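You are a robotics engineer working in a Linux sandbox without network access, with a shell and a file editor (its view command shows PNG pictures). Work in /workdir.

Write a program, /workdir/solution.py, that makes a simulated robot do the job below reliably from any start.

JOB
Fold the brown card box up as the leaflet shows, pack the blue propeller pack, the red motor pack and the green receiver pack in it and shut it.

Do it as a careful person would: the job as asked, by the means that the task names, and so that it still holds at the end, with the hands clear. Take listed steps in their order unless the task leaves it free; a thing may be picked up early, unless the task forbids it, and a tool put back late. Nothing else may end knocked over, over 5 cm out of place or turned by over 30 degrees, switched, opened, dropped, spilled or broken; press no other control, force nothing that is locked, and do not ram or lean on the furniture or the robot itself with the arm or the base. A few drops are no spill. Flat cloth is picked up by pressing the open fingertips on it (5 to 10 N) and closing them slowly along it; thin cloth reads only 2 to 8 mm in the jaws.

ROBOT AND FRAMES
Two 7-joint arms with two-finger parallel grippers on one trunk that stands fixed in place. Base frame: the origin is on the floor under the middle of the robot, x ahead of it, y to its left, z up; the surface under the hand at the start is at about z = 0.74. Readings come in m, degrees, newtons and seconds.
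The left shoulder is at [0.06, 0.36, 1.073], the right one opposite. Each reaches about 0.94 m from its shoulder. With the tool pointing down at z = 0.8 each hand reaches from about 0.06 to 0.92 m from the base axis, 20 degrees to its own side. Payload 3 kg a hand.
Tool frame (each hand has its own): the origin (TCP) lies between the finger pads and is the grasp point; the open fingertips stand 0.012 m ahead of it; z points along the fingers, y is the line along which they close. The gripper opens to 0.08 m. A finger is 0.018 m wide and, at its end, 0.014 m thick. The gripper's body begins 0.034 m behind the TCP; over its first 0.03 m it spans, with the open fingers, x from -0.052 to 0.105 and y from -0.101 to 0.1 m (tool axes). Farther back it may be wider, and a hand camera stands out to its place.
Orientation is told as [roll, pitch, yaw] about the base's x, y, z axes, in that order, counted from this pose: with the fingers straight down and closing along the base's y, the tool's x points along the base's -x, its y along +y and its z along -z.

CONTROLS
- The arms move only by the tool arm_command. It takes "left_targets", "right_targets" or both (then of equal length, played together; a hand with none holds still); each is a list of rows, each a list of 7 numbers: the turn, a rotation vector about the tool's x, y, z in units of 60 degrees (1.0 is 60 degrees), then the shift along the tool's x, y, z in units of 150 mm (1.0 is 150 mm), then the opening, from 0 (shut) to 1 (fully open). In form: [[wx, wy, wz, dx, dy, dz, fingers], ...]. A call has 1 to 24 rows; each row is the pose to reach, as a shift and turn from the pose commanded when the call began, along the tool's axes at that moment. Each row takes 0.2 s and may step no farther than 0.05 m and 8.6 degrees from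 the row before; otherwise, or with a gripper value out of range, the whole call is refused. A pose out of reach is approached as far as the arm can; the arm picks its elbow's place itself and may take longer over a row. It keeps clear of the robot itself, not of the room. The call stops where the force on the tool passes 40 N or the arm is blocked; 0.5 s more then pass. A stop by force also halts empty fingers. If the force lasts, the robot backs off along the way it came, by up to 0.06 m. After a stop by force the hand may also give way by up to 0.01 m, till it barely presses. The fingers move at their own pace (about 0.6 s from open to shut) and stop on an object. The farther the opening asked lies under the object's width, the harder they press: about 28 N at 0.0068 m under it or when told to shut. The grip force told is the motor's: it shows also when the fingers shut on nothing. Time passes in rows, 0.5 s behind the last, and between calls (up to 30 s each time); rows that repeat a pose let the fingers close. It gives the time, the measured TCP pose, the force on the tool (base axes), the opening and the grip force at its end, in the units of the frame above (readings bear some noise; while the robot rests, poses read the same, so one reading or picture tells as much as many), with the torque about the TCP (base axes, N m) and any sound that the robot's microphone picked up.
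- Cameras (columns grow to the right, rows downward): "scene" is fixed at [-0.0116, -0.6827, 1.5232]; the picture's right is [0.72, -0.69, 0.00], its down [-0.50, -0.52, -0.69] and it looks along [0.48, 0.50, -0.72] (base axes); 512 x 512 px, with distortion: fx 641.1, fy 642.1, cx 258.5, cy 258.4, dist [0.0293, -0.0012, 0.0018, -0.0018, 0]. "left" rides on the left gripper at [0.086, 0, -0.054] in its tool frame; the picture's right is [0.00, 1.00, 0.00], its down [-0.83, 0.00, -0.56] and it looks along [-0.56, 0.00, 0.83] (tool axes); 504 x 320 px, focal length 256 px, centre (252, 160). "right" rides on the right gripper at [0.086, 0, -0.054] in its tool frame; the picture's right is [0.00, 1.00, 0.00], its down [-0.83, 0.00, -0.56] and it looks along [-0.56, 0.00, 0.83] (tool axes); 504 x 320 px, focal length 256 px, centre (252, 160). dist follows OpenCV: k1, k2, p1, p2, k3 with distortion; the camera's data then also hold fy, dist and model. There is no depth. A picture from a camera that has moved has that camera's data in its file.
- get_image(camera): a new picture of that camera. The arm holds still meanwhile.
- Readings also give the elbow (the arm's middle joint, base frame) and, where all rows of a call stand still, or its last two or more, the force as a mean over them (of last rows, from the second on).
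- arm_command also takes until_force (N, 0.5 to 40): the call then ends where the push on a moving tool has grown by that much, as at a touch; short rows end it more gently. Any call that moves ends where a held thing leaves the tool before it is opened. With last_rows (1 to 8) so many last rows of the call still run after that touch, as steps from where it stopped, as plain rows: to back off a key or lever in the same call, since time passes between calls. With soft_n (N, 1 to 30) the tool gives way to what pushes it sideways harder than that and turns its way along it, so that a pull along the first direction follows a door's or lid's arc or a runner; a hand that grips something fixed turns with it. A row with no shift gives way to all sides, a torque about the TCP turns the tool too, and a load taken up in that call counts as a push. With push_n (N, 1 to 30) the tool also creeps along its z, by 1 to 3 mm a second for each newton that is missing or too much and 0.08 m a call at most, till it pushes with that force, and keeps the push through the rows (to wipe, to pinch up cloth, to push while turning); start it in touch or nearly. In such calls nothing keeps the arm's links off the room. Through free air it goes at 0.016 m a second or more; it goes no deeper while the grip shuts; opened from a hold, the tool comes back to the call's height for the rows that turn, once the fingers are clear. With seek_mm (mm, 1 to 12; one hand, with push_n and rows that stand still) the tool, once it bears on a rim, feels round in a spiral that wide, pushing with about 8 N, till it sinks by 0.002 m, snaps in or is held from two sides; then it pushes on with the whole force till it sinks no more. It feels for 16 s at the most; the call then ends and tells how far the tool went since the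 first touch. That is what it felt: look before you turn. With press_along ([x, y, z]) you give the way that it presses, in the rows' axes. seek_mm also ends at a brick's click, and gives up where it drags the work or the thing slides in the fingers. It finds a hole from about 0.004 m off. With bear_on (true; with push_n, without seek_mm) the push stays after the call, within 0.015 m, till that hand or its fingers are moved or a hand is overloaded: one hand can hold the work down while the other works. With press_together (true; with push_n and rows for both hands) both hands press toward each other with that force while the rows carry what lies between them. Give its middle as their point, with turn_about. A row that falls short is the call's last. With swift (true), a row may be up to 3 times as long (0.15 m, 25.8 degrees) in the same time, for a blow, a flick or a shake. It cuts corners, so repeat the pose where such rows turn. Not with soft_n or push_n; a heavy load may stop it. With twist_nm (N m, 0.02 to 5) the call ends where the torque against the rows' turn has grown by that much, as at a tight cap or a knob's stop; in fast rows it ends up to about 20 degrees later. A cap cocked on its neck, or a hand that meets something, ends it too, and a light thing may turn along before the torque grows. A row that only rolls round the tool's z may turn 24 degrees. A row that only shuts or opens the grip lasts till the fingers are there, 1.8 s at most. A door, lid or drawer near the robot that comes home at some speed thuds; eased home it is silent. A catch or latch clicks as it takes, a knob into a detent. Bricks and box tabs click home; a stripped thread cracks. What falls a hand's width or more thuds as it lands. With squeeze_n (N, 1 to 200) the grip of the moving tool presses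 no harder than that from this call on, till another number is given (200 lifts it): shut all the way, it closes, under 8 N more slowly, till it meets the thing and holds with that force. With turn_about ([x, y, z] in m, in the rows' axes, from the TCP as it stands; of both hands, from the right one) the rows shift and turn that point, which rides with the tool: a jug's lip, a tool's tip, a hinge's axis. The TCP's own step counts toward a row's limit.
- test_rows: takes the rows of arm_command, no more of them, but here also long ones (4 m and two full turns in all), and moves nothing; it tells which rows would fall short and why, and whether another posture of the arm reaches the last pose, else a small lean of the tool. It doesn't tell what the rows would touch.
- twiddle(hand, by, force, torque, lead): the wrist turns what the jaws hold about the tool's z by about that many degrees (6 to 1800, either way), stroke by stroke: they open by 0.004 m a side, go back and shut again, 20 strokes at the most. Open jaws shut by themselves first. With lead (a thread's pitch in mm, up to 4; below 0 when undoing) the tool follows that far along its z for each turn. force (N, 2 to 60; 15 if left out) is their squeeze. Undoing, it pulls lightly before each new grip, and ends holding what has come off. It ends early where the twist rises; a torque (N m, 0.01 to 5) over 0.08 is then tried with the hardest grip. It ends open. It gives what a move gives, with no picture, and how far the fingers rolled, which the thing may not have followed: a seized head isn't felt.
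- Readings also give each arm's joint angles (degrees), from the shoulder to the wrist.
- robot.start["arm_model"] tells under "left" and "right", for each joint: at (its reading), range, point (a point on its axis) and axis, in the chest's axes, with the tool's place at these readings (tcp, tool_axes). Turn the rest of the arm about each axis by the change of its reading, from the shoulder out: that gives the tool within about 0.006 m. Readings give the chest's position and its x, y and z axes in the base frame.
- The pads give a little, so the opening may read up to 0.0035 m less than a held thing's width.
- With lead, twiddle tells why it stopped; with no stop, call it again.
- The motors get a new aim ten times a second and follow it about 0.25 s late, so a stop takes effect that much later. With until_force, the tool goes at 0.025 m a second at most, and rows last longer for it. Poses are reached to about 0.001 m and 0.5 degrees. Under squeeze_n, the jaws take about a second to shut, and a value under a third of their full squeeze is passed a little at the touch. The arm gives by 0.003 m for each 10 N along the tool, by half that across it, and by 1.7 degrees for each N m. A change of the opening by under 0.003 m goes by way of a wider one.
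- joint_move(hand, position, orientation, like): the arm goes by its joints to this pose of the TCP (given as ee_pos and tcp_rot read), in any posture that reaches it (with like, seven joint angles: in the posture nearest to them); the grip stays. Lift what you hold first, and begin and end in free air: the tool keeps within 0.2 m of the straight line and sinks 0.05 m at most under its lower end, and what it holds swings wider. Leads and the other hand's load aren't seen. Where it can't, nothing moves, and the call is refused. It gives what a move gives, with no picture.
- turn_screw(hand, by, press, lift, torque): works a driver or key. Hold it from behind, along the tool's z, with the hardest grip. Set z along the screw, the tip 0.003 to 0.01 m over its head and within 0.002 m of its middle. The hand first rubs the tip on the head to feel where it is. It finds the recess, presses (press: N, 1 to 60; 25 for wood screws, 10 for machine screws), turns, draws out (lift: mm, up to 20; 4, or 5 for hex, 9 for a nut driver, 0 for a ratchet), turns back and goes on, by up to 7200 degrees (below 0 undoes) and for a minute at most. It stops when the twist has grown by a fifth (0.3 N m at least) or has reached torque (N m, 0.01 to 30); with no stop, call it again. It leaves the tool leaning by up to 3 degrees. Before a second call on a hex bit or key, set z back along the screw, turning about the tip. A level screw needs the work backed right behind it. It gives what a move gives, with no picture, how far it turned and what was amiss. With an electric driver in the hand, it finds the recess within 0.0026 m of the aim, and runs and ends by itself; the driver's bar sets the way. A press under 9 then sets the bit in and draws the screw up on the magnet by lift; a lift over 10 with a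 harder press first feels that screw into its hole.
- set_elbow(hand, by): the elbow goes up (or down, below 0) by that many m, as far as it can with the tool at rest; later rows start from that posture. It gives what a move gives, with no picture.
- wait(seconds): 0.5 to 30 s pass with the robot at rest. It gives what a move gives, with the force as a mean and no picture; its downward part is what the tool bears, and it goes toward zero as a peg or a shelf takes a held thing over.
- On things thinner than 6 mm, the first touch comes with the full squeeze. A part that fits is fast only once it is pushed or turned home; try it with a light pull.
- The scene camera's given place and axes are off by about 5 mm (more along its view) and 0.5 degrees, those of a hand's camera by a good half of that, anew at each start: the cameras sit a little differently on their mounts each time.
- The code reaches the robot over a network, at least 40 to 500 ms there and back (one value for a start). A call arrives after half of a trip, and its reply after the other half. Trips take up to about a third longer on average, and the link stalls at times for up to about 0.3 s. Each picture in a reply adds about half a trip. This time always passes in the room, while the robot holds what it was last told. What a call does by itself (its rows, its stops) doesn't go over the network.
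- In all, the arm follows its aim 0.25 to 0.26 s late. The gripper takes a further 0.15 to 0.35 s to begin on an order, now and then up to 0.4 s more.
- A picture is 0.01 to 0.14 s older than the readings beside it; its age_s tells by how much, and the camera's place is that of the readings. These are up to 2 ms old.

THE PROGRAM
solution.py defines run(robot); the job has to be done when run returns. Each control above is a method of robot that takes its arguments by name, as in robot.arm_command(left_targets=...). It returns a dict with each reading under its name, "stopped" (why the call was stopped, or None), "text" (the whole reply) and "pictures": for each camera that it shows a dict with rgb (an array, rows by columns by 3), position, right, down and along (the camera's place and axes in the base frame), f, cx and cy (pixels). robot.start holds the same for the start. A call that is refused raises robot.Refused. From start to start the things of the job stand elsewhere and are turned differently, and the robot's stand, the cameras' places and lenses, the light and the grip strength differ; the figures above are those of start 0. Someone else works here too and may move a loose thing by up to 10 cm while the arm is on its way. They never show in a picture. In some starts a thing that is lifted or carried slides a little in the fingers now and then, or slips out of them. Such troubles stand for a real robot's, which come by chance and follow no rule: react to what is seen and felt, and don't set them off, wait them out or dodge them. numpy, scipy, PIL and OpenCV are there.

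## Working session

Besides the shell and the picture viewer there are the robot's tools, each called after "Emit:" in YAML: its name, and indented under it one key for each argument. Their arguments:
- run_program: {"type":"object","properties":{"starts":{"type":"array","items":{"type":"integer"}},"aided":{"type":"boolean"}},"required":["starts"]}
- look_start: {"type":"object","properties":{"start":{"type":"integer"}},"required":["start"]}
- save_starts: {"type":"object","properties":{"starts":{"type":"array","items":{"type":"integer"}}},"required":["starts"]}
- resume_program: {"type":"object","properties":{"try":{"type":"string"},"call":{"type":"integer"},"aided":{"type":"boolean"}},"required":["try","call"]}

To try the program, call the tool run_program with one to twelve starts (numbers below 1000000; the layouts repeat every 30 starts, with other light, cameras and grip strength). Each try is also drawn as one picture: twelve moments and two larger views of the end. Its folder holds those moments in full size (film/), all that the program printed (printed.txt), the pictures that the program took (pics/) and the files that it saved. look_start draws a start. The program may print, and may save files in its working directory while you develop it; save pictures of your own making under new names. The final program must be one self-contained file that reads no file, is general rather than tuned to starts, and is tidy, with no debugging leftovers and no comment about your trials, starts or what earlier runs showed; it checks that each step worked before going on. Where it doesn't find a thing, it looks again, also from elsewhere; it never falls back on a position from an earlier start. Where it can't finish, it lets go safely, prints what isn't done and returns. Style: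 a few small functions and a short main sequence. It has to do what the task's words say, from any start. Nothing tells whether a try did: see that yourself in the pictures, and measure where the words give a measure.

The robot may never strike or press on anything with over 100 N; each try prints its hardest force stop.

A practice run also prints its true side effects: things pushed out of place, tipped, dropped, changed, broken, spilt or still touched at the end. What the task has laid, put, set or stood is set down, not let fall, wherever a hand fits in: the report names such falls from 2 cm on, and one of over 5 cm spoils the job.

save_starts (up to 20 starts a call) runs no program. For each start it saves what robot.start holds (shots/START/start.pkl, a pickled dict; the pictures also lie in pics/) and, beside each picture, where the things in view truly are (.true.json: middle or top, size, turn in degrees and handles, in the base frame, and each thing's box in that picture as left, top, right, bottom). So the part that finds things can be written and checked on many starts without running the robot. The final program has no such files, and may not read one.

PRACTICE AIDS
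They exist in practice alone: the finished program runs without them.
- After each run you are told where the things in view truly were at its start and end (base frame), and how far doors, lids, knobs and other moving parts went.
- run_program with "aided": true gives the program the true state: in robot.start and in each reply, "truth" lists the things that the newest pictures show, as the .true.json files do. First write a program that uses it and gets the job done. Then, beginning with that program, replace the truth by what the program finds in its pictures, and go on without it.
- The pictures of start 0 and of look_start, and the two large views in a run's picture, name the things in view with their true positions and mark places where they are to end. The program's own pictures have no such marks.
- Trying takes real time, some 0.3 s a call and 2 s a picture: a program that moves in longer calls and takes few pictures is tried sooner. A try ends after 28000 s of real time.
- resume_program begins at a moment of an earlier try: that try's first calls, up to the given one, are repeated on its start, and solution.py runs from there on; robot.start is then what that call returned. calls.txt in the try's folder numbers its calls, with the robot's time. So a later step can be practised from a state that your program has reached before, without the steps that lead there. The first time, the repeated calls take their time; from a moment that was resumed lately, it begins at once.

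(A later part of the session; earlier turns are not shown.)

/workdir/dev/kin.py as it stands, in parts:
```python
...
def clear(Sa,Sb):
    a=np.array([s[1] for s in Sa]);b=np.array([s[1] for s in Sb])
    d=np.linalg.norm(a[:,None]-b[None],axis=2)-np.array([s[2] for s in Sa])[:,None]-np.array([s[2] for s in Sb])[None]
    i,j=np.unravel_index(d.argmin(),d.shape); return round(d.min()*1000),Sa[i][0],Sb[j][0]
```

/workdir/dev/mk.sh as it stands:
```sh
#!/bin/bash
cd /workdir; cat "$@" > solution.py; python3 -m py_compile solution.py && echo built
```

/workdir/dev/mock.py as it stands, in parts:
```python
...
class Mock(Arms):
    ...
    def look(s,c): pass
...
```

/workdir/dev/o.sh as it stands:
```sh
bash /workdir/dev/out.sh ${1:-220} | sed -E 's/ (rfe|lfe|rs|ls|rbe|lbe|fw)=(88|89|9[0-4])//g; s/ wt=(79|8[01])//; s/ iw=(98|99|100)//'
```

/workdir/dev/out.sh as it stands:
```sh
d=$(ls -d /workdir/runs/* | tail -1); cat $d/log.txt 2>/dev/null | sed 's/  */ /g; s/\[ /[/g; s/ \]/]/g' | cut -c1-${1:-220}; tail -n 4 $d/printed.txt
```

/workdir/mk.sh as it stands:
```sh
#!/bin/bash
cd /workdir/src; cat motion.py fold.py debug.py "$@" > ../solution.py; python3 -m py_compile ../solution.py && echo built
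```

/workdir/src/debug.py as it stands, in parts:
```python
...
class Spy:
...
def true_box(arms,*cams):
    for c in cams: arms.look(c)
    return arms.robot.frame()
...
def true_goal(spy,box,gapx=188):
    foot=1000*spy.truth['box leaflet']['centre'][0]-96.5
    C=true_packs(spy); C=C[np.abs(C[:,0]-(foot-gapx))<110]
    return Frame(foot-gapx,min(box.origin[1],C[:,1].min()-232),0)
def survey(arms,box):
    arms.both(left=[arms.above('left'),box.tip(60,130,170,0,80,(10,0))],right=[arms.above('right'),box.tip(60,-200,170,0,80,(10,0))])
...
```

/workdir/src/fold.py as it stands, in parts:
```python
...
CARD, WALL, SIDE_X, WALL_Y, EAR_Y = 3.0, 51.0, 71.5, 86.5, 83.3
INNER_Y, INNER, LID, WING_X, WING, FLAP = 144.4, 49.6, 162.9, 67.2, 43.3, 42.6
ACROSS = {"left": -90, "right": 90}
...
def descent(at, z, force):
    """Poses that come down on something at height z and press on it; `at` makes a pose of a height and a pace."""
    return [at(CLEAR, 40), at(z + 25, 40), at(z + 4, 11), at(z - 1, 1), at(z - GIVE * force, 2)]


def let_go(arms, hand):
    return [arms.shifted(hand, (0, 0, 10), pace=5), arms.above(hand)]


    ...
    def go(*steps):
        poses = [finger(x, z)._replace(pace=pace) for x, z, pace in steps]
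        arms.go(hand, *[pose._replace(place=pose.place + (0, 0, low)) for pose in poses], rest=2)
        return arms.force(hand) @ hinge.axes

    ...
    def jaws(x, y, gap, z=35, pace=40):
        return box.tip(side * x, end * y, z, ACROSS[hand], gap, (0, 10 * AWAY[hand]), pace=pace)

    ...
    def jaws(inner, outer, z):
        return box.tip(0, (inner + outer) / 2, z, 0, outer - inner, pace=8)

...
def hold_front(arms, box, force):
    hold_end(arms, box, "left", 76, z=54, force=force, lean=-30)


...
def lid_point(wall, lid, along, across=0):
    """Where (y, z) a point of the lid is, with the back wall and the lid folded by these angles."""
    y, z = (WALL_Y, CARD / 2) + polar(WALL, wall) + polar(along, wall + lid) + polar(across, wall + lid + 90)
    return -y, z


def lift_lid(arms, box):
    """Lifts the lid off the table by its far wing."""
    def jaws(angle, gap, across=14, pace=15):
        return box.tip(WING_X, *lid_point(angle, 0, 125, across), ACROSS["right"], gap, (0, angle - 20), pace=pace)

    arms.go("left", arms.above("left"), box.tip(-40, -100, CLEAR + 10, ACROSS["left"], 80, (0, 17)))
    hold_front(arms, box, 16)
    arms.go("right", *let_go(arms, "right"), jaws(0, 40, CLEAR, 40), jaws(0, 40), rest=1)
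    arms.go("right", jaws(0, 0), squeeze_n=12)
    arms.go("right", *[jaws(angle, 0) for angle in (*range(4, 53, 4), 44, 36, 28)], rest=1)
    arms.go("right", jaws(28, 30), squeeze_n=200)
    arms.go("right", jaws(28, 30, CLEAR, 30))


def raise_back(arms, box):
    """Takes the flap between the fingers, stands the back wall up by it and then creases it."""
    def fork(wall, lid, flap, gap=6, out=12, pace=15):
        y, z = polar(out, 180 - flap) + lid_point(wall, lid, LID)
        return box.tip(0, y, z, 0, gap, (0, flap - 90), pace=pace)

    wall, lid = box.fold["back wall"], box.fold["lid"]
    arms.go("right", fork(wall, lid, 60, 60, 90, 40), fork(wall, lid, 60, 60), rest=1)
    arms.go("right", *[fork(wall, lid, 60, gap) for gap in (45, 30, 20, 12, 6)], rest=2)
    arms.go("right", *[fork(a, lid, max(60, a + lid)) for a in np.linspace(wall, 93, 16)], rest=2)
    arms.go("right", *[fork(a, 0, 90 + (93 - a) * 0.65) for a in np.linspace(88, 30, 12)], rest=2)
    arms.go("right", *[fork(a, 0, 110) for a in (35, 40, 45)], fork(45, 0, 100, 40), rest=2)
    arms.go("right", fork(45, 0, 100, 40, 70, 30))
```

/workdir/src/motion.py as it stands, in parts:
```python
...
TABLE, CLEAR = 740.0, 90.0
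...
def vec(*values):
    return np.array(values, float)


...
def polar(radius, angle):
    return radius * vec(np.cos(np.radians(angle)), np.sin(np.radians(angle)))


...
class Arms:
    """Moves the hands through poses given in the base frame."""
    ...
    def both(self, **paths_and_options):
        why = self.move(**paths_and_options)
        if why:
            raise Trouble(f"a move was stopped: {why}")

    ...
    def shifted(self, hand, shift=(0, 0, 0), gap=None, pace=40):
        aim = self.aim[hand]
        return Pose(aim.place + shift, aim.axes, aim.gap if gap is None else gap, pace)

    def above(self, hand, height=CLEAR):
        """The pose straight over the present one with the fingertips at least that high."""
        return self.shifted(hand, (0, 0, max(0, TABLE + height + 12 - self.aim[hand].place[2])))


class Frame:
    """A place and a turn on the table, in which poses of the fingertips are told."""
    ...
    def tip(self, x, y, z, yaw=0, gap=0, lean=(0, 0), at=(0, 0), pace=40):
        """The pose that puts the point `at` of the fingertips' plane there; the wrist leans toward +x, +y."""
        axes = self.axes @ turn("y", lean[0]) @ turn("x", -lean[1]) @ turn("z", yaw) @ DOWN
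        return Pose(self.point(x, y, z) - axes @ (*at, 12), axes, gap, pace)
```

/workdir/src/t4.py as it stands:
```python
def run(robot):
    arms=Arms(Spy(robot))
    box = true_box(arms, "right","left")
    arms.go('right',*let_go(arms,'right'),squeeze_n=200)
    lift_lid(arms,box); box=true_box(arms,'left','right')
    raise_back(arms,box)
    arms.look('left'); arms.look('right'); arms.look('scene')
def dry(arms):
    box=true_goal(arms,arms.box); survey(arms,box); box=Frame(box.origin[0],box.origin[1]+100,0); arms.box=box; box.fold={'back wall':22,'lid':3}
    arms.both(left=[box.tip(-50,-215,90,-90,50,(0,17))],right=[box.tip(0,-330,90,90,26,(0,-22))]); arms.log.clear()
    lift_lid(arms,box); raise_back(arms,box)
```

```bash
cd /workdir; bash dev/o.sh
```

```text
[1] true_box:448 look right rlw=90 llw=90
[2] true_box:448 look left rlw=90 llw=90
frame [429.4 -42.2 740.] -1.5
[3] run:472 R[2. -329.3 81.5] g69.7/0 F[0 1 1] b[0 0 0]0 rlw=90 llw=90 
[4] lift_lid:377 L[-38.6 -101.2 98.5] g80.0/0 F[0 0 0] b[0 0 0]0 rlw=90 llw=90 
[5] hold:163 L[-0.7 76.7 58.8] g79.7/0 F[-1 2 11] b[0 0 0]0 rlw=90 llw=90 
[6] hold:166 L[-0.6 77.4 58.6] g79.7/0 F[-1 1 17] b[0 0 0]0 rlw=90 llw=90 
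[7] lift_lid:379 lF[-2 1 17] R[67. -262.4 16.3] g39.7/0 F[0 0 0] b[0 0 0]-1 rlw=90 llw=90 
[8] lift_lid:380 lF[-1 1 17] R[66.9 -262.6 16.1] g2.7/14 F[0 0 0] b[0 -1 0]0 rlw=90 llw=90 
[9] lift_lid:381 lF[0 1 17] R[65.8 -235.6 98.4] g2.7/14 F[0 2 1] b[0 -2 0]-1 rlw=90 l=5 llw=90 bw=24 
[10] lift_lid:382 lF[0 1 17] R[65.6 -235.6 98.5] g29.9/0 F[0 0 0] b[0 -2 0]-1 rlw=90 l=-3 llw=90 bw=6 
[11] lift_lid:383 lF[1 1 16] R[68.3 -201.2 162.3] g29.9/0 F[-1 -1 1] b[0 -2 0]-1 rlw=90 l=-3 llw=90 bw=6 
[12] true_box:448 look left rlw=90 l=-3 llw=90 bw=6
[13] true_box:448 look right rlw=90 l=-3 llw=90 bw=6
frame [429.2 -43.8 740.] -1.8
[14] raise_back:393 lF[1 1 17] R[1.8 -305.3 26.5] g59.9/0 F[1 0 -1] b[0 0 -1]-0 rlw=90 l=-4 llw=90 
[15] raise_back:394 lF[0 1 18] R[-0.6 -306. 26.3] g5.8/0 F[0 0 0] b[0 0 -1]-0 rlw=90 l=-4 llw=90 
[16] raise_back:395 lF[-1 0 18] R[-1.2 -159.3 214.5] g5.8/0 F[0 0 0] b[0 0 -1]-0 rlw=90 l=-4 llw=90 bw=5 
[17] raise_back:395 lF[0 1 18] R[0.9 -84.7 226.] g5.8/0 F[0 0 0] b[0 0 -1]-0 rlw=90 l=-4 llw=90 bw=5 
[18] raise_back:396 lF[1 1 18] R[0.1 -263.8 117.4] g5.8/0 F[0 1 0] b[0 0 -1]-0 rlw=90 l=-4 llw=90 
[19] raise_back:396 lF[0 1 18] R[0.1 -263.9 117.5] g5.8/0 F[0 0 0] b[0 0 -1]-0 rlw=90 l=-4 llw=90 
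[20] raise_back:397 lF[0 1 17] R[-0.7 -235.7 165.1] g39.5/0 F[0 0 0] b[0 0 -1]-0 rlw=90 l=-4 llw=90 
[21] raise_back:398 lF[0 1 17] R[-0.2 -224.1 221.6] g39.5/0 F[0 0 0] b[0 0 -1]-0 rlw=90 l=-4 llw=90 bw=6 
[22] run:475 look left rlw=90 l=-4 llw=90 bw=6
[23] run:475 look right rlw=90 l=-4 llw=90 bw=6
[24] run:475 look scene rlw=90 l=-4 llw=90 bw=6
```

```bash
cd /workdir; python3 - <<'E'
s=open('src/fold.py').read()
s=s.replace('''    arms.go("right", *[jaws(angle, 0) for angle in (*range(4, 53, 4), 44, 36, 28)], rest=1)
''','''    for part in np.array_split([*range(4, 61, 4), 52, 44, 36, 28], 7):
        arms.go("right", *[jaws(angle, 0) for angle in part], rest=1)
''').replace("hold_front(arms, box, 16)","hold_front(arms, box, 28)")
open('src/fold.py','w').write(s)
E
./mk.sh t4.py
```

```text
built
```

Emit:
resume_program:
  try: "075_start5"
  call: 148
  aided: true

```text
start 5: the program ran to its end; ended at 426 s after 29 calls; force stops 0; side effects: spares box roll is still touched; picture: runs/079_start5/film.png
truly, at the start (base frame, m): brown card box middle [0.473, -0.14, 0.741], turned 179.0 degrees; blue propeller pack middle [0.391, 0.129, 0.749], turned -26.0 degrees; brown card box inside top [0.473, -0.141, 0.743], turned 179.0 degrees; red motor pack middle [0.551, 0.09, 0.75], turned -56.0 degrees; green receiver pack middle [0.579, 0.172, 0.748], turned -29.0 degrees; box leaflet middle [0.699, -0.17, 0.873], turned -90.0 degrees; brown card box left side middle [0.57, -0.14, 0.741], turned to -0.0 degrees (shut 90.0, open 0.0); brown card box left back ear middle [0.569, -0.252, 0.741], turned to 0.0 degrees (shut 90.0, open 0.0); brown card box back wall middle [0.472, -0.252, 0.741], turned to -0.0 degrees (shut 90.0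, open 0.0); brown card box left front ear middle [0.571, -0.028, 0.741], turned to -0.0 degrees (shut 90.0, open 0.0); brown card box left lid wing middle [0.558, -0.363, 0.741], turned to 0.0 degrees (shut 90.0, open 0.0); brown card box front wall middle [0.474, -0.027, 0.741], turned to -0.0 degrees (shut 90.0, open 0.0); brown card box lid middle [0.471, -0.359, 0.741], turned to 0.0 degrees (shut 90.0, open 0.0); brown card box right side middle [0.376, -0.139, 0.741], turned to -0.0 degrees (shut 90.0, open 0.0); brown card box right back ear middle [0.375, -0.25, 0.741], turned to 0.0 degrees (shut 90.0, open 0.0); brown card box wall top middle [0.474, 0.002, 0.741], turned to -0.0 degrees (shut 90.0, open 0.0)
truly, at the end (base frame, m): brown card box middle [0.43, -0.043, 0.741], turned 178.0 degrees; blue propeller pack middle [0.391, 0.129, 0.749], turned -26.0 degrees; red motor pack middle [0.551, 0.09, 0.75], turned -56.0 degrees; green receiver pack middle [0.579, 0.172, 0.748], turned -29.0 degrees; brown card box wall top middle [0.432, 0.04, 0.793], turned to 81.2 degrees (shut 90.0, open 0.0); brown card box front wall middle [0.432, 0.044, 0.767], turned to 90.5 degrees (shut 90.0, open 0.0); brown card box left side middle [0.501, -0.045, 0.767], turned to 90.4 degrees (shut 90.0, open 0.0); brown card box right side middle [0.359, -0.041, 0.767], turned to 91.1 degrees (shut 90.0, open 0.0); brown card box left back ear middle [0.47, -0.126, 0.767], turned to 93.2 degrees (shut 90.0, open 0.0); brown card box right back ear middle [0.385, -0.124, 0.766], turned to 92.6 degrees (shut 90.0, open 0.0); brown card box right lid wing middle [0.357, -0.259, 0.784], turned to 90.4 degrees (shut 90.0, open 0.0); brown card box left lid wing middle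 [0.491, -0.262, 0.784], turned to 90.0 degrees (shut 90.0, open 0.0); brown card box back wall middle [0.427, -0.155, 0.747], turned to 11.6 degrees (shut 90.0, open 0.0); brown card box lid middle [0.424, -0.26, 0.764], turned to -3.0 degrees (shut 90.0, open 0.0); brown card box lid flap middle [0.421, -0.361, 0.779], turned to 0.1 degrees (shut 90.0, open 0.0); box leaflet middle [0.699, -0.17, 0.873], turned -90.0 degrees
truly, parts that move: brown card box left side turns from 90 (shut) to 0 (open) degrees: -0 at the start, -0 to 90.6 on the way, 90.4 at the end; brown card box left back ear turns from 90 (shut) to 0 (open) degrees: 0 at the start, 0 to 93.2 on the way, 93.2 at the end; brown card box back wall turns from 90 (shut) to 0 (open) degrees: -0 at the start, -0.1 to 50.7 on the way, 11.6 at the end; brown card box left front ear turns from 90 (shut) to 0 (open) degrees: -0 at the start, -0 to -0 on the way, -0 at the end; brown card box left lid wing turns from 90 (shut) to 0 (open) degrees: 0 at the start, 0 to 90.5 on the way, 90 at the end; brown card box front wall turns from 90 (shut) to 0 (open) degrees: -0 at the start, -0 to 90.6 on the way, 90.5 at the end; brown card box lid turns from 90 (shut) to 0 (open) degrees: 0 at the start, -3.9 to 11.9 on the way, -3 at the end; brown card box right side turns from 90 (shut) to 0 (open) degrees: -0 at the start, -0 to 91.3 on the way, 91.1 at the end
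```

```bash
cd /workdir; bash dev/o.sh
```

```text
[1] true_box:449 look right rlw=90 llw=90
[2] true_box:449 look left rlw=90 llw=90
frame [429.4 -42.2 740.] -1.5
[3] run:473 R[2.4 -328.9 81.2] g69.9/0 F[0 0 0] b[0 0 0]0 rlw=90 llw=90 
[4] lift_lid:377 L[-39. -101. 99.1] g79.6/0 F[1 0 0] b[0 0 0]0 rlw=90 llw=90 
[5] hold:163 L[1.9 75.4 58.8] g79.9/0 F[-4 2 30] b[0 0 0]-1 rlw=90 llw=90 
[6] lift_lid:379 lF[-2 -1 30] R[66.6 -262.8 16.3] g39.8/0 F[0 0 0] b[0 0 0]-1 rlw=90 llw=90 
[7] lift_lid:380 lF[-3 0 29] R[66.6 -262.7 16.6] g2.6/14 F[0 0 0] b[0 0 0]-1 rlw=90 llw=90 
[8] lift_lid:382 lF[-2 2 29] R[66.3 -256.8 53.4] g2.6/14 F[0 3 -1] b[0 0 2]-1 t1 rlw=90 l=4 llw=90 bw=7 
[9] lift_lid:382 lF[-2 4 29] R[67.6 -243.5 87.4] g2.6/14 F[1 -1 -1] b[1 -1 2]0 t2 rlw=90 l=9 llw=90 bw=14 
[10] lift_lid:382 lF[-2 2 30] R[68.1 -222.5 116.9] g2.9/14 F[-1 -1 -1] b[1 -1 2]0 t2 rlw=90 l=12 llw=90 bw=24 
[11] lift_lid:382 lF[-1 0 29] R[67. -194.7 141.8] g2.9/14 F[1 -2 0] b[1 -1 2]-1 t1 rlw=90 l=12 llw=90 bw=38 
[12] lift_lid:382 lF[-1 1 29] R[66.6 -162.8 162.] g2.9/14 F[1 -2 0] b[0 -1 2]-1 t1 rlw=90 l=11 llw=90 bw=51 
[13] lift_lid:382 lF[-1 0 30] R[67.1 -202.9 133.8] g2.9/14 F[-2 0 1] b[1 -1 0]-1 rlw=90 l=8 llw=90 bw=38 
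[14] lift_lid:382 lF[-1 0 29] R[67.3 -234.4 97.4] g2.9/14 F[1 -1 2] b[1 -1 0]0 rlw=90 l=8 llw=90 bw=23 
[15] lift_lid:383 lF[-1 0 29] R[66.9 -234.4 96.5] g29.7/0 F[0 0 1] b[1 -1 0]0 rlw=90 l=-2 llw=90 bw=12 
[16] lift_lid:384 lF[-1 0 29] R[65.2 -200. 163.4] g29.7/0 F[1 1 -1] b[1 -1 0]-1 rlw=90 l=-2 llw=90 
[17] true_box:449 look left rlw=90 l=-2 llw=90
[18] true_box:449 look right rlw=90 l=-2 llw=90
frame [429.7 -42.9 740.] -1.6
[19] raise_back:394 lF[0 -1 29] R[1.7 -300.8 54.4] g59.8/0 F[0 -1 0] b[0 0 0]-0 rlw=90 l=-4 llw=90 
[20] raise_back:395 lF[-1 0 29] R[-0. -302.6 52.9] g5.3/0 F[0 0 0] b[0 0 0]-0 rlw=90 l=-3 llw=90 
[21] raise_back:396 lF[0 0 29] R[-0.2 -153.6 216.7] g5.3/0 F[0 1 0] b[0 0 0]-0 rlw=90 l=-3 llw=90 bw=11 
[22] raise_back:396 lF[-1 0 28] R[-0. -79.6 225.7] g5.3/0 F[0 0 0] b[0 0 0]-0 rlw=90 l=-3 llw=90 bw=11 
[23] raise_back:397 lF[-1 -1 29] R[-0.2 -264.3 116.5] g5.3/0 F[0 0 0] b[0 0 0]-0 rlw=90 l=-3 llw=90 
[24] raise_back:397 lF[-1 0 29] R[-0.2 -264.3 116.6] g5.3/0 F[0 0 0] b[0 0 0]-0 rlw=90 l=-3 llw=90 
[25] raise_back:398 lF[0 0 29] R[-0.4 -236.7 163.5] g39.5/0 F[0 0 0] b[0 0 0]-0 rlw=90 l=-3 llw=90 
[26] raise_back:399 lF[0 0 28] R[-0.4 -227. 220.8] g39.5/0 F[1 0 0] b[0 0 0]-0 rlw=90 l=-3 llw=90 bw=12 
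[27] run:476 look left rlw=90 l=-3 llw=90 bw=12
[28] run:476 look right rlw=90 l=-3 llw=90 bw=12
[29] run:476 look scene rlw=90 l=-3 llw=90 bw=12
```

```bash
cd /workdir; python3 - <<'E'
s=open('src/fold.py').read()
s=s.replace('''    for part in np.array_split([*range(4, 61, 4), 52, 44, 36, 28], 7):
        arms.go("right", *[jaws(angle, 0) for angle in part], rest=1)
    arms.go("right", jaws(28, 30), squeeze_n=200)
    arms.go("right", jaws(28, 30, CLEAR, 30))
''','''    arms.go("right", *[jaws(angle, 0) for angle in (*range(4, 61, 4), 52, 44, 36, 28, 20)], rest=1)
    arms.go("right", jaws(20, 30), squeeze_n=200)
    arms.go("right", jaws(20, 30, CLEAR, 30))
''').replace("hold_front(arms, box, 28)","hold_front(arms, box, 26)")
a=s.index('def raise_back')
s=s[:a]+'''def raise_back(arms, box):
    """Takes the flap between the fingers, stands the back wall up by it and then creases it."""
    def fork(wall, lid, flap, heading, gap=6, out=-14, pace=15):
        y, z = lid_point(wall, lid, LID + polar(28, flap)[0], polar(28, flap)[1]) + polar(out, 180 - heading)
        return box.tip(30, y, z, 0, gap, (0, heading - 90), pace=pace)

    def turned(wall, lid, heading, **how):
        return fork(wall, lid, heading - wall - lid, heading, **how)

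    wall, lid, flap = (box.fold[name] for name in ("back wall", "lid", "lid flap"))
    arms.go("right", fork(wall, lid, flap, 55, 56, 70, 40), fork(wall, lid, flap, 55, 56), rest=1)
    arms.go("right", *[fork(wall + (45 - wall) * k, lid + (8 - lid) * k, flap, 55, 56 - 50 * k) for k in np.linspace(0, 1, 12)], rest=2)
    arms.go("right", *[turned(a, 10, max(55, a - 5)) for a in np.linspace(48, 92, 12)], rest=2)
    arms.go("right", *[turned(a, 8, 87 + (92 - a) * 0.62) for a in np.linspace(88, 24, 12)], rest=2)
    arms.go("right", *[turned(a, 8, 110) for a in (30, 36, 42, 48, 54)], rest=1)
    arms.go("right", *[turned(a, 4, a + 55) for a in (48, 42, 36)], turned(32, 2, 87, gap=50), rest=2)
    arms.go("right", turned(32, 2, 87, gap=50, out=50, pace=30))
'''
open('src/fold.py','w').write(s)
E
./mk.sh t4.py; export OMP_NUM_THREADS=1; sed -i "s/box.fold={'back wall':22,'lid':3}/box.fold={'back wall':12,'lid':-3,'lid flap':0}/" src/t4.py; python3 dev/mock.py t4.py 2 5 7 10 11 15 23 24
```

```text
built
rows 212 calls 19
lift_lid                           arms 35@2:l5-l7 joint 10@10:r4 leaf 46@2:rhand shelf 116@10:rl6 table 27@2:r
lift_lid/hold_front                arms 170@11:l5-l6 joint 10@23:l4 leaf 118@2:lhand shelf 179@2:ll5 table 41@2:l
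raise_back                         arms -14@2:l6-hand BAD[2, 11] joint 4@10:r4 leaf 109@2:rhand shelf 115@2:rl7 table 10@2:r
```

Emit:
resume_program:
  try: "075_start5"
  call: 148
  aided: true

```text
start 5: the program ran to its end; ended at 425 s after 25 calls; force stops 0; side effects: spares box roll is still touched; picture: runs/080_start5/film.png
truly, at the start (base frame, m): brown card box middle [0.473, -0.14, 0.741], turned 179.0 degrees; blue propeller pack middle [0.391, 0.129, 0.749], turned -26.0 degrees; brown card box inside top [0.473, -0.141, 0.743], turned 179.0 degrees; red motor pack middle [0.551, 0.09, 0.75], turned -56.0 degrees; green receiver pack middle [0.579, 0.172, 0.748], turned -29.0 degrees; box leaflet middle [0.699, -0.17, 0.873], turned -90.0 degrees; brown card box left side middle [0.57, -0.14, 0.741], turned to -0.0 degrees (shut 90.0, open 0.0); brown card box left back ear middle [0.569, -0.252, 0.741], turned to 0.0 degrees (shut 90.0, open 0.0); brown card box back wall middle [0.472, -0.252, 0.741], turned to -0.0 degrees (shut 90.0, open 0.0); brown card box left front ear middle [0.571, -0.028, 0.741], turned to -0.0 degrees (shut 90.0, open 0.0); brown card box left lid wing middle [0.558, -0.363, 0.741], turned to 0.0 degrees (shut 90.0, open 0.0); brown card box front wall middle [0.474, -0.027, 0.741], turned to -0.0 degrees (shut 90.0, open 0.0); brown card box lid middle [0.471, -0.359, 0.741], turned to 0.0 degrees (shut 90.0, open 0.0); brown card box right side middle [0.376, -0.139, 0.741], turned to -0.0 degrees (shut 90.0, open 0.0); brown card box right back ear middle [0.375, -0.25, 0.741], turned to 0.0 degrees (shut 90.0, open 0.0); brown card box wall top middle [0.474, 0.002, 0.741], turned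 to -0.0 degrees (shut 90.0, open 0.0)
truly, at the end (base frame, m): brown card box middle [0.43, -0.043, 0.741], turned 179.0 degrees; blue propeller pack middle [0.391, 0.129, 0.749], turned -26.0 degrees; red motor pack middle [0.551, 0.09, 0.75], turned -56.0 degrees; green receiver pack middle [0.579, 0.172, 0.748], turned -29.0 degrees; brown card box wall top middle [0.432, 0.04, 0.793], turned to 79.1 degrees (shut 90.0, open 0.0); brown card box inner wall middle [0.432, 0.036, 0.768], turned to 99.9 degrees (shut 90.0, open 0.0); brown card box front wall middle [0.432, 0.043, 0.767], turned to 90.5 degrees (shut 90.0, open 0.0); brown card box lid flap middle [0.423, -0.313, 0.878], turned to 49.0 degrees (shut 90.0, open 0.0); brown card box left side middle [0.501, -0.045, 0.767], turned to 90.4 degrees (shut 90.0, open 0.0); brown card box right side middle [0.359, -0.041, 0.767], turned to 91.1 degrees (shut 90.0, open 0.0); brown card box left lid wing middle [0.492, -0.235, 0.832], turned to 89.7 degrees (shut 90.0, open 0.0); brown card box lid middle [0.425, -0.241, 0.813], turned to -0.3 degrees (shut 90.0, open 0.0); brown card box right lid wing middle [0.358, -0.232, 0.832], turned to 90.4 degrees (shut 90.0, open 0.0); brown card box left back ear middle [0.471, -0.126, 0.767], turned to 93.2 degrees (shut 90.0, open 0.0); brown card box right back ear middle [0.385, -0.124, 0.766], turned to 92.6 degrees (shut 90.0, open 0.0); brown card box back wall middle [0.427, -0.151, 0.755], turned to 33.0 degrees (shut 90.0, open 0.0)
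truly, parts that move: brown card box left side turns from 90 (shut) to 0 (open) degrees: -0 at the start, -0 to 90.6 on the way, 90.4 at the end; brown card box left back ear turns from 90 (shut) to 0 (open) degrees: 0 at the start, 0 to 93.2 on the way, 93.2 at the end; brown card box back wall turns from 90 (shut) to 0 (open) degrees: -0 at the start, -0 to 90.6 on the way, 33 at the end; brown card box left front ear turns from 90 (shut) to 0 (open) degrees: -0 at the start, -0 to 90.5 on the way, 90.5 at the end; brown card box left lid wing turns from 90 (shut) to 0 (open) degrees: 0 at the start, 0 to 90.5 on the way, 89.7 at the end; brown card box front wall turns from 90 (shut) to 0 (open) degrees: -0 at the start, -0 to 90.5 on the way, 90.5 at the end; brown card box lid turns from 90 (shut) to 0 (open) degrees: 0 at the start, -1.3 to 9.9 on the way, -0.3 at the end; brown card box right side turns from 90 (shut) to 0 (open) degrees: -0 at the start, -0 to 91.3 on the way, 91.1 at the end
```

```bash
cd /workdir; bash dev/o.sh
```

```text
[1] true_box:452 look right rlw=90 llw=90
[2] true_box:452 look left rlw=90 llw=90
frame [429.4 -42.2 740.] -1.5
[3] run:476 R[2.2 -328.9 81.5] g69.9/0 F[0 0 0] b[0 0 0]0 rlw=90 llw=90 
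[4] lift_lid:377 L[-39. -101.1 99.2] g79.6/0 F[0 0 0] b[0 0 0]0 rlw=90 llw=90 
[5] hold:163 L[1.9 75.8 58.8] g80.0/0 F[-4 2 27] b[0 0 0]0 rlw=90 llw=90 
[6] lift_lid:379 lF[-3 2 27] R[66.6 -262.9 16.2] g40.1/0 F[-1 0 -1] b[0 0 0]-1 rlw=90 llw=90 
[7] lift_lid:380 lF[-3 2 26] R[66.6 -262.8 16.3] g2.9/14 F[0 0 0] b[0 0 0]-1 rlw=90 llw=90 
[8] lift_lid:381 lF[-2 1 25] R[68.3 -242.8 86.1] g2.9/14 F[-1 1 1] b[1 -1 0]0 rlw=90 l=2 llw=90 bw=22 
[9] lift_lid:381 lF[-1 0 26] R[68.4 -247.2 76.] g2.7/14 F[1 -3 2] b[1 -1 0]0 rlw=90 l=4 llw=90 bw=17 
[10] lift_lid:382 lF[-1 0 26] R[67.5 -246.2 75.2] g29.7/0 F[0 -1 0] b[1 -1 0]0 rlw=90 l=-1 llw=90 bw=12 
[11] lift_lid:383 lF[-1 0 26] R[67.8 -221.7 146.] g29.7/0 F[0 1 0] b[1 -1 0]0 rlw=90 l=-1 llw=90 
[12] true_box:452 look left rlw=90 l=-1 llw=90
[13] true_box:452 look right rlw=90 l=-1 llw=90
frame [429.7 -43.1 740.] -1.6
[14] raise_back:396 lF[-1 -1 26] R[29. -315.3 38.6] g55.9/0 F[0 -1 0] b[0 0 0]1 rlw=90 l=-1 llw=90 
[15] raise_back:397 lF[0 2 26] R[29.1 -226.9 178.4] g5.6/0 F[0 -1 0] b[0 0 0]1 rlw=90 l=9 llw=90 
[16] raise_back:397 lF[-1 1 26] R[30.1 -230.3 178.7] g5.6/1 F[0 -1 0] b[0 0 0]1 rlw=90 l=8 llw=90 
[17] raise_back:398 lF[0 1 26] R[30.8 -52.7 226.1] g5.5/2 F[0 0 0] b[0 0 0]1 lf=-4 rlw=90 l=10 llw=90 bw=91 
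[18] raise_back:399 lF[-1 1 25] R[29.3 -264.1 119.7] g5.6/2 F[1 -3 2] b[0 0 0]1 lf=93 rlw=90 l=2 llw=90 
[19] raise_back:399 lF[0 1 26] R[29.1 -264. 119.5] g5.5/1 F[1 -3 2] b[0 0 0]1 lf=93 rlw=90 l=2 llw=90 
[20] raise_back:400 lF[0 0 26] R[29.3 -188.7 200.3] g5.1/0 F[-1 -1 1] b[0 0 0]1 lf=50 rlw=90 l=3 llw=90 
[21] raise_back:401 lF[0 1 26] R[31.4 -267.3 134.] g50.0/0 F[0 0 0] b[0 0 0]1 lf=49 rlw=90 llw=90 
[22] raise_back:402 lF[-1 1 26] R[27.4 -267.5 196.8] g50.0/0 F[0 0 0] b[0 0 0]1 lf=49 rlw=90 llw=90 
[23] run:479 look left lf=49 rlw=90 llw=90
[24] run:479 look right lf=49 rlw=90 llw=90
[25] run:479 look scene lf=49 rlw=90 llw=90 bw=33
```

```bash
cd /workdir; cat >> src/fold.py <<'E'


def straddle(box, slope, back=0, pace=4):
    """The right hand's pose with one finger behind the back wall and the other on the lid, which has that slope."""
    lean = np.interp(slope, (0, 20), (-7, -25))
    return box.tip(20, -WALL_Y - CARD / 2 - back, 45, 0, 80, (0, lean), (0, -40), pace)


def swing_lid(arms, box):
    """Pushes the lid up and over until it stands a little ajar, with the right hand astride its hinge."""
    def finger(wall, lid, along, across=-CARD / 2, pace=16):
        return box.tip(20, *lid_point(wall, lid, along, across), 0, 80, (0, -25), (0, 54), pace)

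    wall, lid = box.fold["back wall"], box.fold["lid"]
    hold_front(arms, box, 22)
    arms.go("right", arms.above("right"), finger(wall, lid, 215, 20, 40), finger(wall - 4, lid, 180, 6), rest=1)
    arms.go("right", *[finger(a, 10, 171, 6.5) for a in np.arange(wall - 10, 58, 4)], finger(62, 12, 165), finger(70, 12, 156),
            finger(80, 12, 150), *[finger(88, a, 150) for a in range(12, 33, 4)], finger(88, 36, 135), rest=1)
    arms.go("left", arms.shifted("left", (0, 0, 12), pace=6), tucking(box, 130, 85, 20))
    arms.go("right", *[finger(89, a, np.interp(a, (36, 60), (135, 78)), pace=8) for a in range(40, 69, 4)], straddle(box, 20, 11), rest=1)
    arms.go("right", straddle(box, 20), rest=2)


def tucking(box, y, z, pace=4):
    return box.tip(10, y, z, ACROSS["left"], 0, (0, 22), (-9, 0), pace)


def tuck_flap(arms, box):
    """Bends the flap in with the left fingers, lowers the lid behind the front wall and presses it shut."""
    hinge, start = vec(*lid_point(90, 70, LID)), 20 - box.fold["lid flap"]
    arc = [hinge + polar(FLAP, a) - (3, 9) for a in np.linspace(start + 6, -80, 10)]
    arms.go("left", tucking(box, arc[0][0] + 10, arc[0][1], 10), *[tucking(box, y, max(z, 63)) for y, z in arc], rest=2)
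    arms.go("right", straddle(box, 14, pace=1.5), rest=2)
    arms.go("right", straddle(box, 8, pace=1.5), rest=2)
    arms.go("left", tucking(box, 90, 66), tucking(box, 90, 90, 12), tucking(box, 55, 90, 12), rest=1)
    arms.go("left", tucking(box, 55, 57), rest=2)
    arms.both(left=[tucking(box, 55, 70), arms.above("left", 110)], right=[straddle(box, 8, 10), arms.above("right", 110)])
E
cat > src/t4.py <<'E'
def run(robot):
    arms=Arms(Spy(robot))
    box = true_box(arms, "right","left")
    swing_lid(arms,box); arms.look('left'); arms.look('right'); arms.look('scene')
    tuck_flap(arms,box)
    arms.look('left'); arms.look('right'); arms.look('scene')
def dry(arms):
    box=true_goal(arms,arms.box); survey(arms,box); box=Frame(box.origin[0],box.origin[1]+100,0); arms.box=box; box.fold={'back wall':33,'lid':0,'lid flap':49}
    arms.both(left=[box.tip(0,80,90,-90,50,(0,17))],right=[box.tip(0,-330,190,0,26,(0,-10))]); arms.log.clear()
    swing_lid(arms,box); tuck_flap(arms,box)
E
./mk.sh t4.py; export OMP_NUM_THREADS=1; python3 dev/mock.py t4.py 2 5 7 10 11 15 23 24
```

```text
built
rows 173 calls 19
swing_lid/hold_front               arms 258@5:l5-l5 joint 19@10:l6 leaf 118@2:lhand shelf 172@23:ll5 table 43@2:l
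swing_lid                          arms 42@2:l6-hand joint 5@10:r4 leaf 127@2:lhand shelf 148@15:rl5 table 61@2:r
tuck_flap                          arms -16@5:l5-l5 BAD[5, 23, 2, 7, 10, 11, 15, 24] joint 9@15:r4 leaf 113@2:lhand shelf 174@2:rl6 table 61@2:l
```

Emit:
resume_program:
  try: "080_start5"
  call: 173
  aided: true

```text
start 5: the program crashed; ended at 431 s after 3 calls; force stops 1, the hardest at 44 N; side effects: spares box roll is still touched; picture: runs/081_start5/film.png
truly, at the start (base frame, m): brown card box middle [0.473, -0.14, 0.741], turned 179.0 degrees; blue propeller pack middle [0.391, 0.129, 0.749], turned -26.0 degrees; brown card box inside top [0.473, -0.141, 0.743], turned 179.0 degrees; red motor pack middle [0.551, 0.09, 0.75], turned -56.0 degrees; green receiver pack middle [0.579, 0.172, 0.748], turned -29.0 degrees; box leaflet middle [0.699, -0.17, 0.873], turned -90.0 degrees; brown card box left side middle [0.57, -0.14, 0.741], turned to -0.0 degrees (shut 90.0, open 0.0); brown card box left back ear middle [0.569, -0.252, 0.741], turned to 0.0 degrees (shut 90.0, open 0.0); brown card box back wall middle [0.472, -0.252, 0.741], turned to -0.0 degrees (shut 90.0, open 0.0); brown card box left front ear middle [0.571, -0.028, 0.741], turned to -0.0 degrees (shut 90.0, open 0.0); brown card box left lid wing middle [0.558, -0.363, 0.741], turned to 0.0 degrees (shut 90.0, open 0.0); brown card box front wall middle [0.474, -0.027, 0.741], turned to -0.0 degrees (shut 90.0, open 0.0); brown card box lid middle [0.471, -0.359, 0.741], turned to 0.0 degrees (shut 90.0, open 0.0); brown card box right side middle [0.376, -0.139, 0.741], turned to -0.0 degrees (shut 90.0, open 0.0); brown card box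 right back ear middle [0.375, -0.25, 0.741], turned to 0.0 degrees (shut 90.0, open 0.0); brown card box wall top middle [0.474, 0.002, 0.741], turned to -0.0 degrees (shut 90.0, open 0.0)
truly, at the end (base frame, m): brown card box middle [0.43, -0.043, 0.741], turned 179.0 degrees; blue propeller pack middle [0.391, 0.129, 0.749], turned -26.0 degrees; red motor pack middle [0.551, 0.09, 0.75], turned -56.0 degrees; green receiver pack middle [0.579, 0.172, 0.748], turned -29.0 degrees; brown card box wall top middle [0.432, 0.041, 0.792], turned to 92.8 degrees (shut 90.0, open 0.0); brown card box inner wall middle [0.432, 0.037, 0.767], turned to 86.4 degrees (shut 90.0, open 0.0); brown card box front wall middle [0.432, 0.044, 0.767], turned to 89.7 degrees (shut 90.0, open 0.0); brown card box lid flap middle [0.425, -0.318, 0.869], turned to 48.8 degrees (shut 90.0, open 0.0); brown card box right side middle [0.359, -0.041, 0.767], turned to 91.0 degrees (shut 90.0, open 0.0); brown card box left side middle [0.502, -0.044, 0.767], turned to 90.3 degrees (shut 90.0, open 0.0); brown card box left lid wing middle [0.493, -0.238, 0.827], turned to 89.9 degrees (shut 90.0, open 0.0); brown card box lid middle [0.426, -0.244, 0.808], turned to -1.0 degrees (shut 90.0, open 0.0); brown card box right lid wing middle [0.359, -0.235, 0.827], turned to 90.4 degrees (shut 90.0, open 0.0); brown card box right back ear middle [0.386, -0.124, 0.766], turned to 92.6 degrees (shut 90.0, open 0.0); brown card box left back ear middle [0.471, -0.125, 0.767], turned to 93.1 degrees (shut 90.0, open 0.0); brown card box back wall middle [0.428, -0.151, 0.755], turned to 30.9 degrees (shut 90.0, open 0.0)
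truly, parts that move: brown card box left side turns from 90 (shut) to 0 (open) degrees: -0 at the start, -0 to 90.6 on the way, 90.3 at the end; brown card box left back ear turns from 90 (shut) to 0 (open) degrees: 0 at the start, 0 to 93.2 on the way, 93.1 at the end; brown card box back wall turns from 90 (shut) to 0 (open) degrees: -0 at the start, -0 to 90.6 on the way, 30.9 at the end; brown card box left front ear turns from 90 (shut) to 0 (open) degrees: -0 at the start, -0 to -0 on the way, -0 at the end; brown card box left lid wing turns from 90 (shut) to 0 (open) degrees: 0 at the start, 0 to 90.5 on the way, 89.9 at the end; brown card box front wall turns from 90 (shut) to 0 (open) degrees: -0 at the start, -0 to 90.5 on the way, 89.7 at the end; brown card box lid turns from 90 (shut) to 0 (open) degrees: 0 at the start, -1.2 to 9.9 on the way, -1 at the end; brown card box right side turns from 90 (shut) to 0 (open) degrees: -0 at the start, -0 to 91.3 on the way, 91 at the end
Traceback (most recent call last):
  File "solution.py", line 513, in run
    swing_lid(arms,box); arms.look('left'); arms.look('right'); arms.look('scene')
    ~~~~~~~~~^^^^^^^^^^
  File "solution.py", line 417, in swing_lid
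    hold_front(arms, box, 22)
    ~~~~~~~~~~^^^^^^^^^^^^^^^
  File "solution.py", line 350, in hold_front
    hold_end(arms, box, "left", 76, z=54, force=force, lean=-30)
    ~~~~~~~~^^^^^^^^^^^^^^^^^^^^^^^^^^^^^^^^^^^^^^^^^^^^^^^^^^^^
  File "solution.py", line 170, in hold_end
    hold(arms, hand, box.sub(0, y, ACROSS[hand]), **how)
    ~~~~^^^^^^^^^^^^^^^^^^^^^^^^^^^^^^^^^^^^^^^^^^^^^^^^
  File "solution.py", line 163, in hold
    arms.go(hand, *let_go(arms, hand), *descent(at, z, force - 4), rest=2)
    ~~~~~~~^^^^^^^^^^^^^^^^^^^^^^^^^^^^^^^^^^^^^^^^^^^^^^^^^^^^^^^^^^^^^^^
  File "solution.py", line 107, in go
    self.both(**{hand: poses}, **options)
    ~~~~~~~~~^^^^^^^^^^^^^^^^^^^^^^^^^^^^
  File "solution.py", line 104, in both
    raise Trouble(f"a move was stopped: {why}")
<run_path>.Trouble: a move was stopped: stopped in row 16 (left hand): the force on the tool passed its limit at 44 N (the readings are from after the stop); the commanded pose is now the measured one
```

```bash
cd /workdir; bash dev/o.sh
```

```text
[1] true_box:489 look right lf=49 llw=90 rlw=90 bw=33
[2] true_box:489 look left lf=49 llw=90 rlw=90 bw=33
frame [429.8 -43.2 740.] -1.4
[3] hold:163 L[-0.5 74. 58.5] g79.7/0 F[1 0 4] b[0 0 0]0 iw=86 lf=49 llw=90 l=-1 rlw=90 bw=31 wt=93 ['stops so far: 1, the hardest at 44 N', 'stopped in row 16 (left hand): the force on th
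    ~~~~~~~~~^^^^^^^^^^^^^^^^^^^^^^^^^^^^
  File "solution.py", line 104, in both
    raise Trouble(f"a move was stopped: {why}")
<run_path>.Trouble: a move was stopped: stopped in row 16 (left hand): the force on the tool passed its limit at 44 N (the readings are from after the stop); the commanded pose is now the measured one
```

```bash
cd /workdir; python3 - <<'E'
s=open('src/fold.py').read()
s=s.replace('''    arms.go(hand, *let_go(arms, hand), *descent(at, z, force - 4), rest=2)''','''    arms.go(hand, *let_go(arms, hand))
    arms.go(hand, *descent(at, z, force - 4), rest=2)''')
a=s.index('    arms.go("left", tucking(box, 90, 66)')
s=s[:a]+'''    arms.go("left", tucking(box, 95, 66), tucking(box, 150, 90, 20))
    arms.go("right", straddle(box, 3, pace=1.5), rest=2)
    arms.go("right", straddle(box, -2, pace=1.5), rest=2)
    arms.go("right", straddle(box, 10, 8), rest=1)
    arms.go("right", arms.above("right", 110))
'''
s=s.replace('''    lean = np.interp(slope, (0, 20), (-7, -25))
''','''    lean = -6.5 - 0.92 * slope
''')
open('src/fold.py','w').write(s)
E
./mk.sh t4.py; export OMP_NUM_THREADS=1; python3 dev/mock.py t4.py 2 5 7 10 11 15 23 24
```

```text
built
rows 173 calls 22
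swing_lid/hold_front               arms 235@23:l5-l5 joint 17@23:l4 leaf 118@2:lhand shelf 172@23:ll5 table 43@2:l
swing_lid                          arms 42@2:l6-hand joint 5@10:r4 leaf 127@2:lhand shelf 148@15:rl5 table 61@2:r
tuck_flap                          arms -11@23:l6-l5 BAD[23, 5, 2, 7, 10, 11, 15, 24] joint 8@15:r4 leaf 116@2:lhand shelf 174@2:rl6 table 67@2:l
```

Emit:
resume_program:
  try: "080_start5"
  call: 173
  aided: true

```text
start 5: the program crashed; ended at 441 s after 7 calls; force stops 1, the hardest at 41 N; side effects: spares box roll is still touched; spares box lid is still touched; picture: runs/082_start5/film.png
truly, at the start (base frame, m): brown card box middle [0.473, -0.14, 0.741], turned 179.0 degrees; blue propeller pack middle [0.391, 0.129, 0.749], turned -26.0 degrees; brown card box inside top [0.473, -0.141, 0.743], turned 179.0 degrees; red motor pack middle [0.551, 0.09, 0.75], turned -56.0 degrees; green receiver pack middle [0.579, 0.172, 0.748], turned -29.0 degrees; box leaflet middle [0.699, -0.17, 0.873], turned -90.0 degrees; brown card box left side middle [0.57, -0.14, 0.741], turned to -0.0 degrees (shut 90.0, open 0.0); brown card box left back ear middle [0.569, -0.252, 0.741], turned to 0.0 degrees (shut 90.0, open 0.0); brown card box back wall middle [0.472, -0.252, 0.741], turned to -0.0 degrees (shut 90.0, open 0.0); brown card box left front ear middle [0.571, -0.028, 0.741], turned to -0.0 degrees (shut 90.0, open 0.0); brown card box left lid wing middle [0.558, -0.363, 0.741], turned to 0.0 degrees (shut 90.0, open 0.0); brown card box front wall middle [0.474, -0.027, 0.741], turned to -0.0 degrees (shut 90.0, open 0.0); brown card box lid middle [0.471, -0.359, 0.741], turned to 0.0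 degrees (shut 90.0, open 0.0); brown card box right side middle [0.376, -0.139, 0.741], turned to -0.0 degrees (shut 90.0, open 0.0); brown card box right back ear middle [0.375, -0.25, 0.741], turned to 0.0 degrees (shut 90.0, open 0.0); brown card box wall top middle [0.474, 0.002, 0.741], turned to -0.0 degrees (shut 90.0, open 0.0)
truly, at the end (base frame, m): brown card box middle [0.43, -0.043, 0.741], turned 179.0 degrees; blue propeller pack middle [0.391, 0.129, 0.749], turned -26.0 degrees; red motor pack middle [0.551, 0.09, 0.75], turned -56.0 degrees; green receiver pack middle [0.579, 0.172, 0.748], turned -29.0 degrees; brown card box wall top middle [0.432, 0.04, 0.793], turned to 79.0 degrees (shut 90.0, open 0.0); brown card box inner wall middle [0.432, 0.036, 0.769], turned to 100.0 degrees (shut 90.0, open 0.0); brown card box front wall middle [0.432, 0.043, 0.767], turned to 89.6 degrees (shut 90.0, open 0.0); brown card box lid middle [0.429, -0.107, 0.856], turned to 58.9 degrees (shut 90.0, open 0.0); brown card box lid flap middle [0.43, -0.042, 0.926], turned to 49.2 degrees (shut 90.0, open 0.0); brown card box left lid wing middle [0.498, -0.09, 0.848], turned to 85.8 degrees (shut 90.0, open 0.0); brown card box right lid wing middle [0.361, -0.087, 0.848], turned to 85.3 degrees (shut 90.0, open 0.0); brown card box right side middle [0.358, -0.042, 0.767], turned to 88.7 degrees (shut 90.0, open 0.0); brown card box left side middle [0.502, -0.045, 0.767], turned to 88.7 degrees (shut 90.0, open 0.0); brown card box left back ear middle [0.472, -0.124, 0.768], turned to 97.0 degrees (shut 90.0, open 0.0); brown card box back wall middle [0.428, -0.141, 0.765], turned to 64.4 degrees (shut 90.0, open 0.0); brown card box right back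 ear middle [0.385, -0.122, 0.768], turned to 97.2 degrees (shut 90.0, open 0.0)
truly, parts that move: brown card box left side turns from 90 (shut) to 0 (open) degrees: -0 at the start, -0 to 90.4 on the way, 88.7 at the end; brown card box left back ear turns from 90 (shut) to 0 (open) degrees: 0 at the start, 0 to 100 on the way, 97 at the end; brown card box back wall turns from 90 (shut) to 0 (open) degrees: -0 at the start, -0 to 64.4 on the way, 64.4 at the end; brown card box left front ear turns from 90 (shut) to 0 (open) degrees: -0 at the start, -0 to -0 on the way, -0 at the end; brown card box left lid wing turns from 90 (shut) to 0 (open) degrees: 0 at the start, 0 to 89.9 on the way, 85.8 at the end; brown card box front wall turns from 90 (shut) to 0 (open) degrees: -0 at the start, -0 to 90.5 on the way, 89.6 at the end; brown card box lid turns from 90 (shut) to 0 (open) degrees: 0 at the start, -0.4 to 62.5 on the way, 58.9 at the end; brown card box right side turns from 90 (shut) to 0 (open) degrees: -0 at the start, -0 to 91.1 on the way, 88.7 at the end
Traceback (most recent call last):
  File "solution.py", line 516, in run
    swing_lid(arms,box); arms.look('left'); arms.look('right'); arms.look('scene')
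    ~~~~~~~~~^^^^^^^^^^
  File "solution.py", line 420, in swing_lid
    arms.go("right", *[finger(a, 10, 171, 6.5) for a in np.arange(wall - 10, 58, 4)], finger(62, 12, 165), finger(70, 12, 156),
    ~~~~~~~^^^^^^^^^^^^^^^^^^^^^^^^^^^^^^^^^^^^^^^^^^^^^^^^^^^^^^^^^^^^^^^^^^^^^^^^^^^^^^^^^^^^^^^^^^^^^^^^^^^^^^^^^^^^^^^^^^^^
  File "solution.py", line 107, in go
    self.both(**{hand: poses}, **options)
    ~~~~~~~~~^^^^^^^^^^^^^^^^^^^^^^^^^^^^
  File "solution.py", line 104, in both
    raise Trouble(f"a move was stopped: {why}")
<run_path>.Trouble: a move was stopped: stopped in row 2 (right hand): the force on the tool passed its limit at 41 N (the readings are from after the stop); the commanded pose is now the measured one
```

```bash
cd /workdir; bash dev/o.sh
```

```text
[1] true_box:492 look right lf=49 llw=90 rlw=90 bw=33
[2] true_box:492 look left lf=49 llw=90 rlw=90 bw=33
frame [429.8 -43.2 740.] -1.4
[3] hold:163 L[2.1 76.6 82.7] g80.1/0 F[0 -1 0] b[0 0 0]0 lf=49 llw=90 rlw=90 bw=33 
[4] hold:164 L[-0.9 75.2 58.9] g79.5/0 F[-2 1 20] b[0 0 0]0 lf=49 llw=90 rlw=90 bw=33 
[5] swing_lid:419 lF[-1 0 23] R[21.1 -335.7 95.3] g80.0/0 F[0 0 0] b[0 0 0]0 lf=49 llw=90 rlw=90 bw=33 
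[6] swing_lid:420 lF[1 0 21] R[21.6 -66.6 163.2] g80.0/0 F[-6 -12 26] b[0 0 0]0 lf=50 llw=87 l=62 rlw=87 lbe=100 rbe=100 bw=60 
[7] swing_lid:420 R[23.1 -61.1 161.4] g80.0/0 F[-1 1 3] b[0 0 0]0 lf=49 llw=86 l=59 rlw=85 lbe=97 rbe=97 bw=64 ['stops so far: 1, the hardest at 41 N', 'stopped in row 2 (right hand): the f
    ~~~~~~~~~^^^^^^^^^^^^^^^^^^^^^^^^^^^^
  File "solution.py", line 104, in both
    raise Trouble(f"a move was stopped: {why}")
<run_path>.Trouble: a move was stopped: stopped in row 2 (right hand): the force on the tool passed its limit at 41 N (the readings are from after the stop); the commanded pose is now the measured one
```

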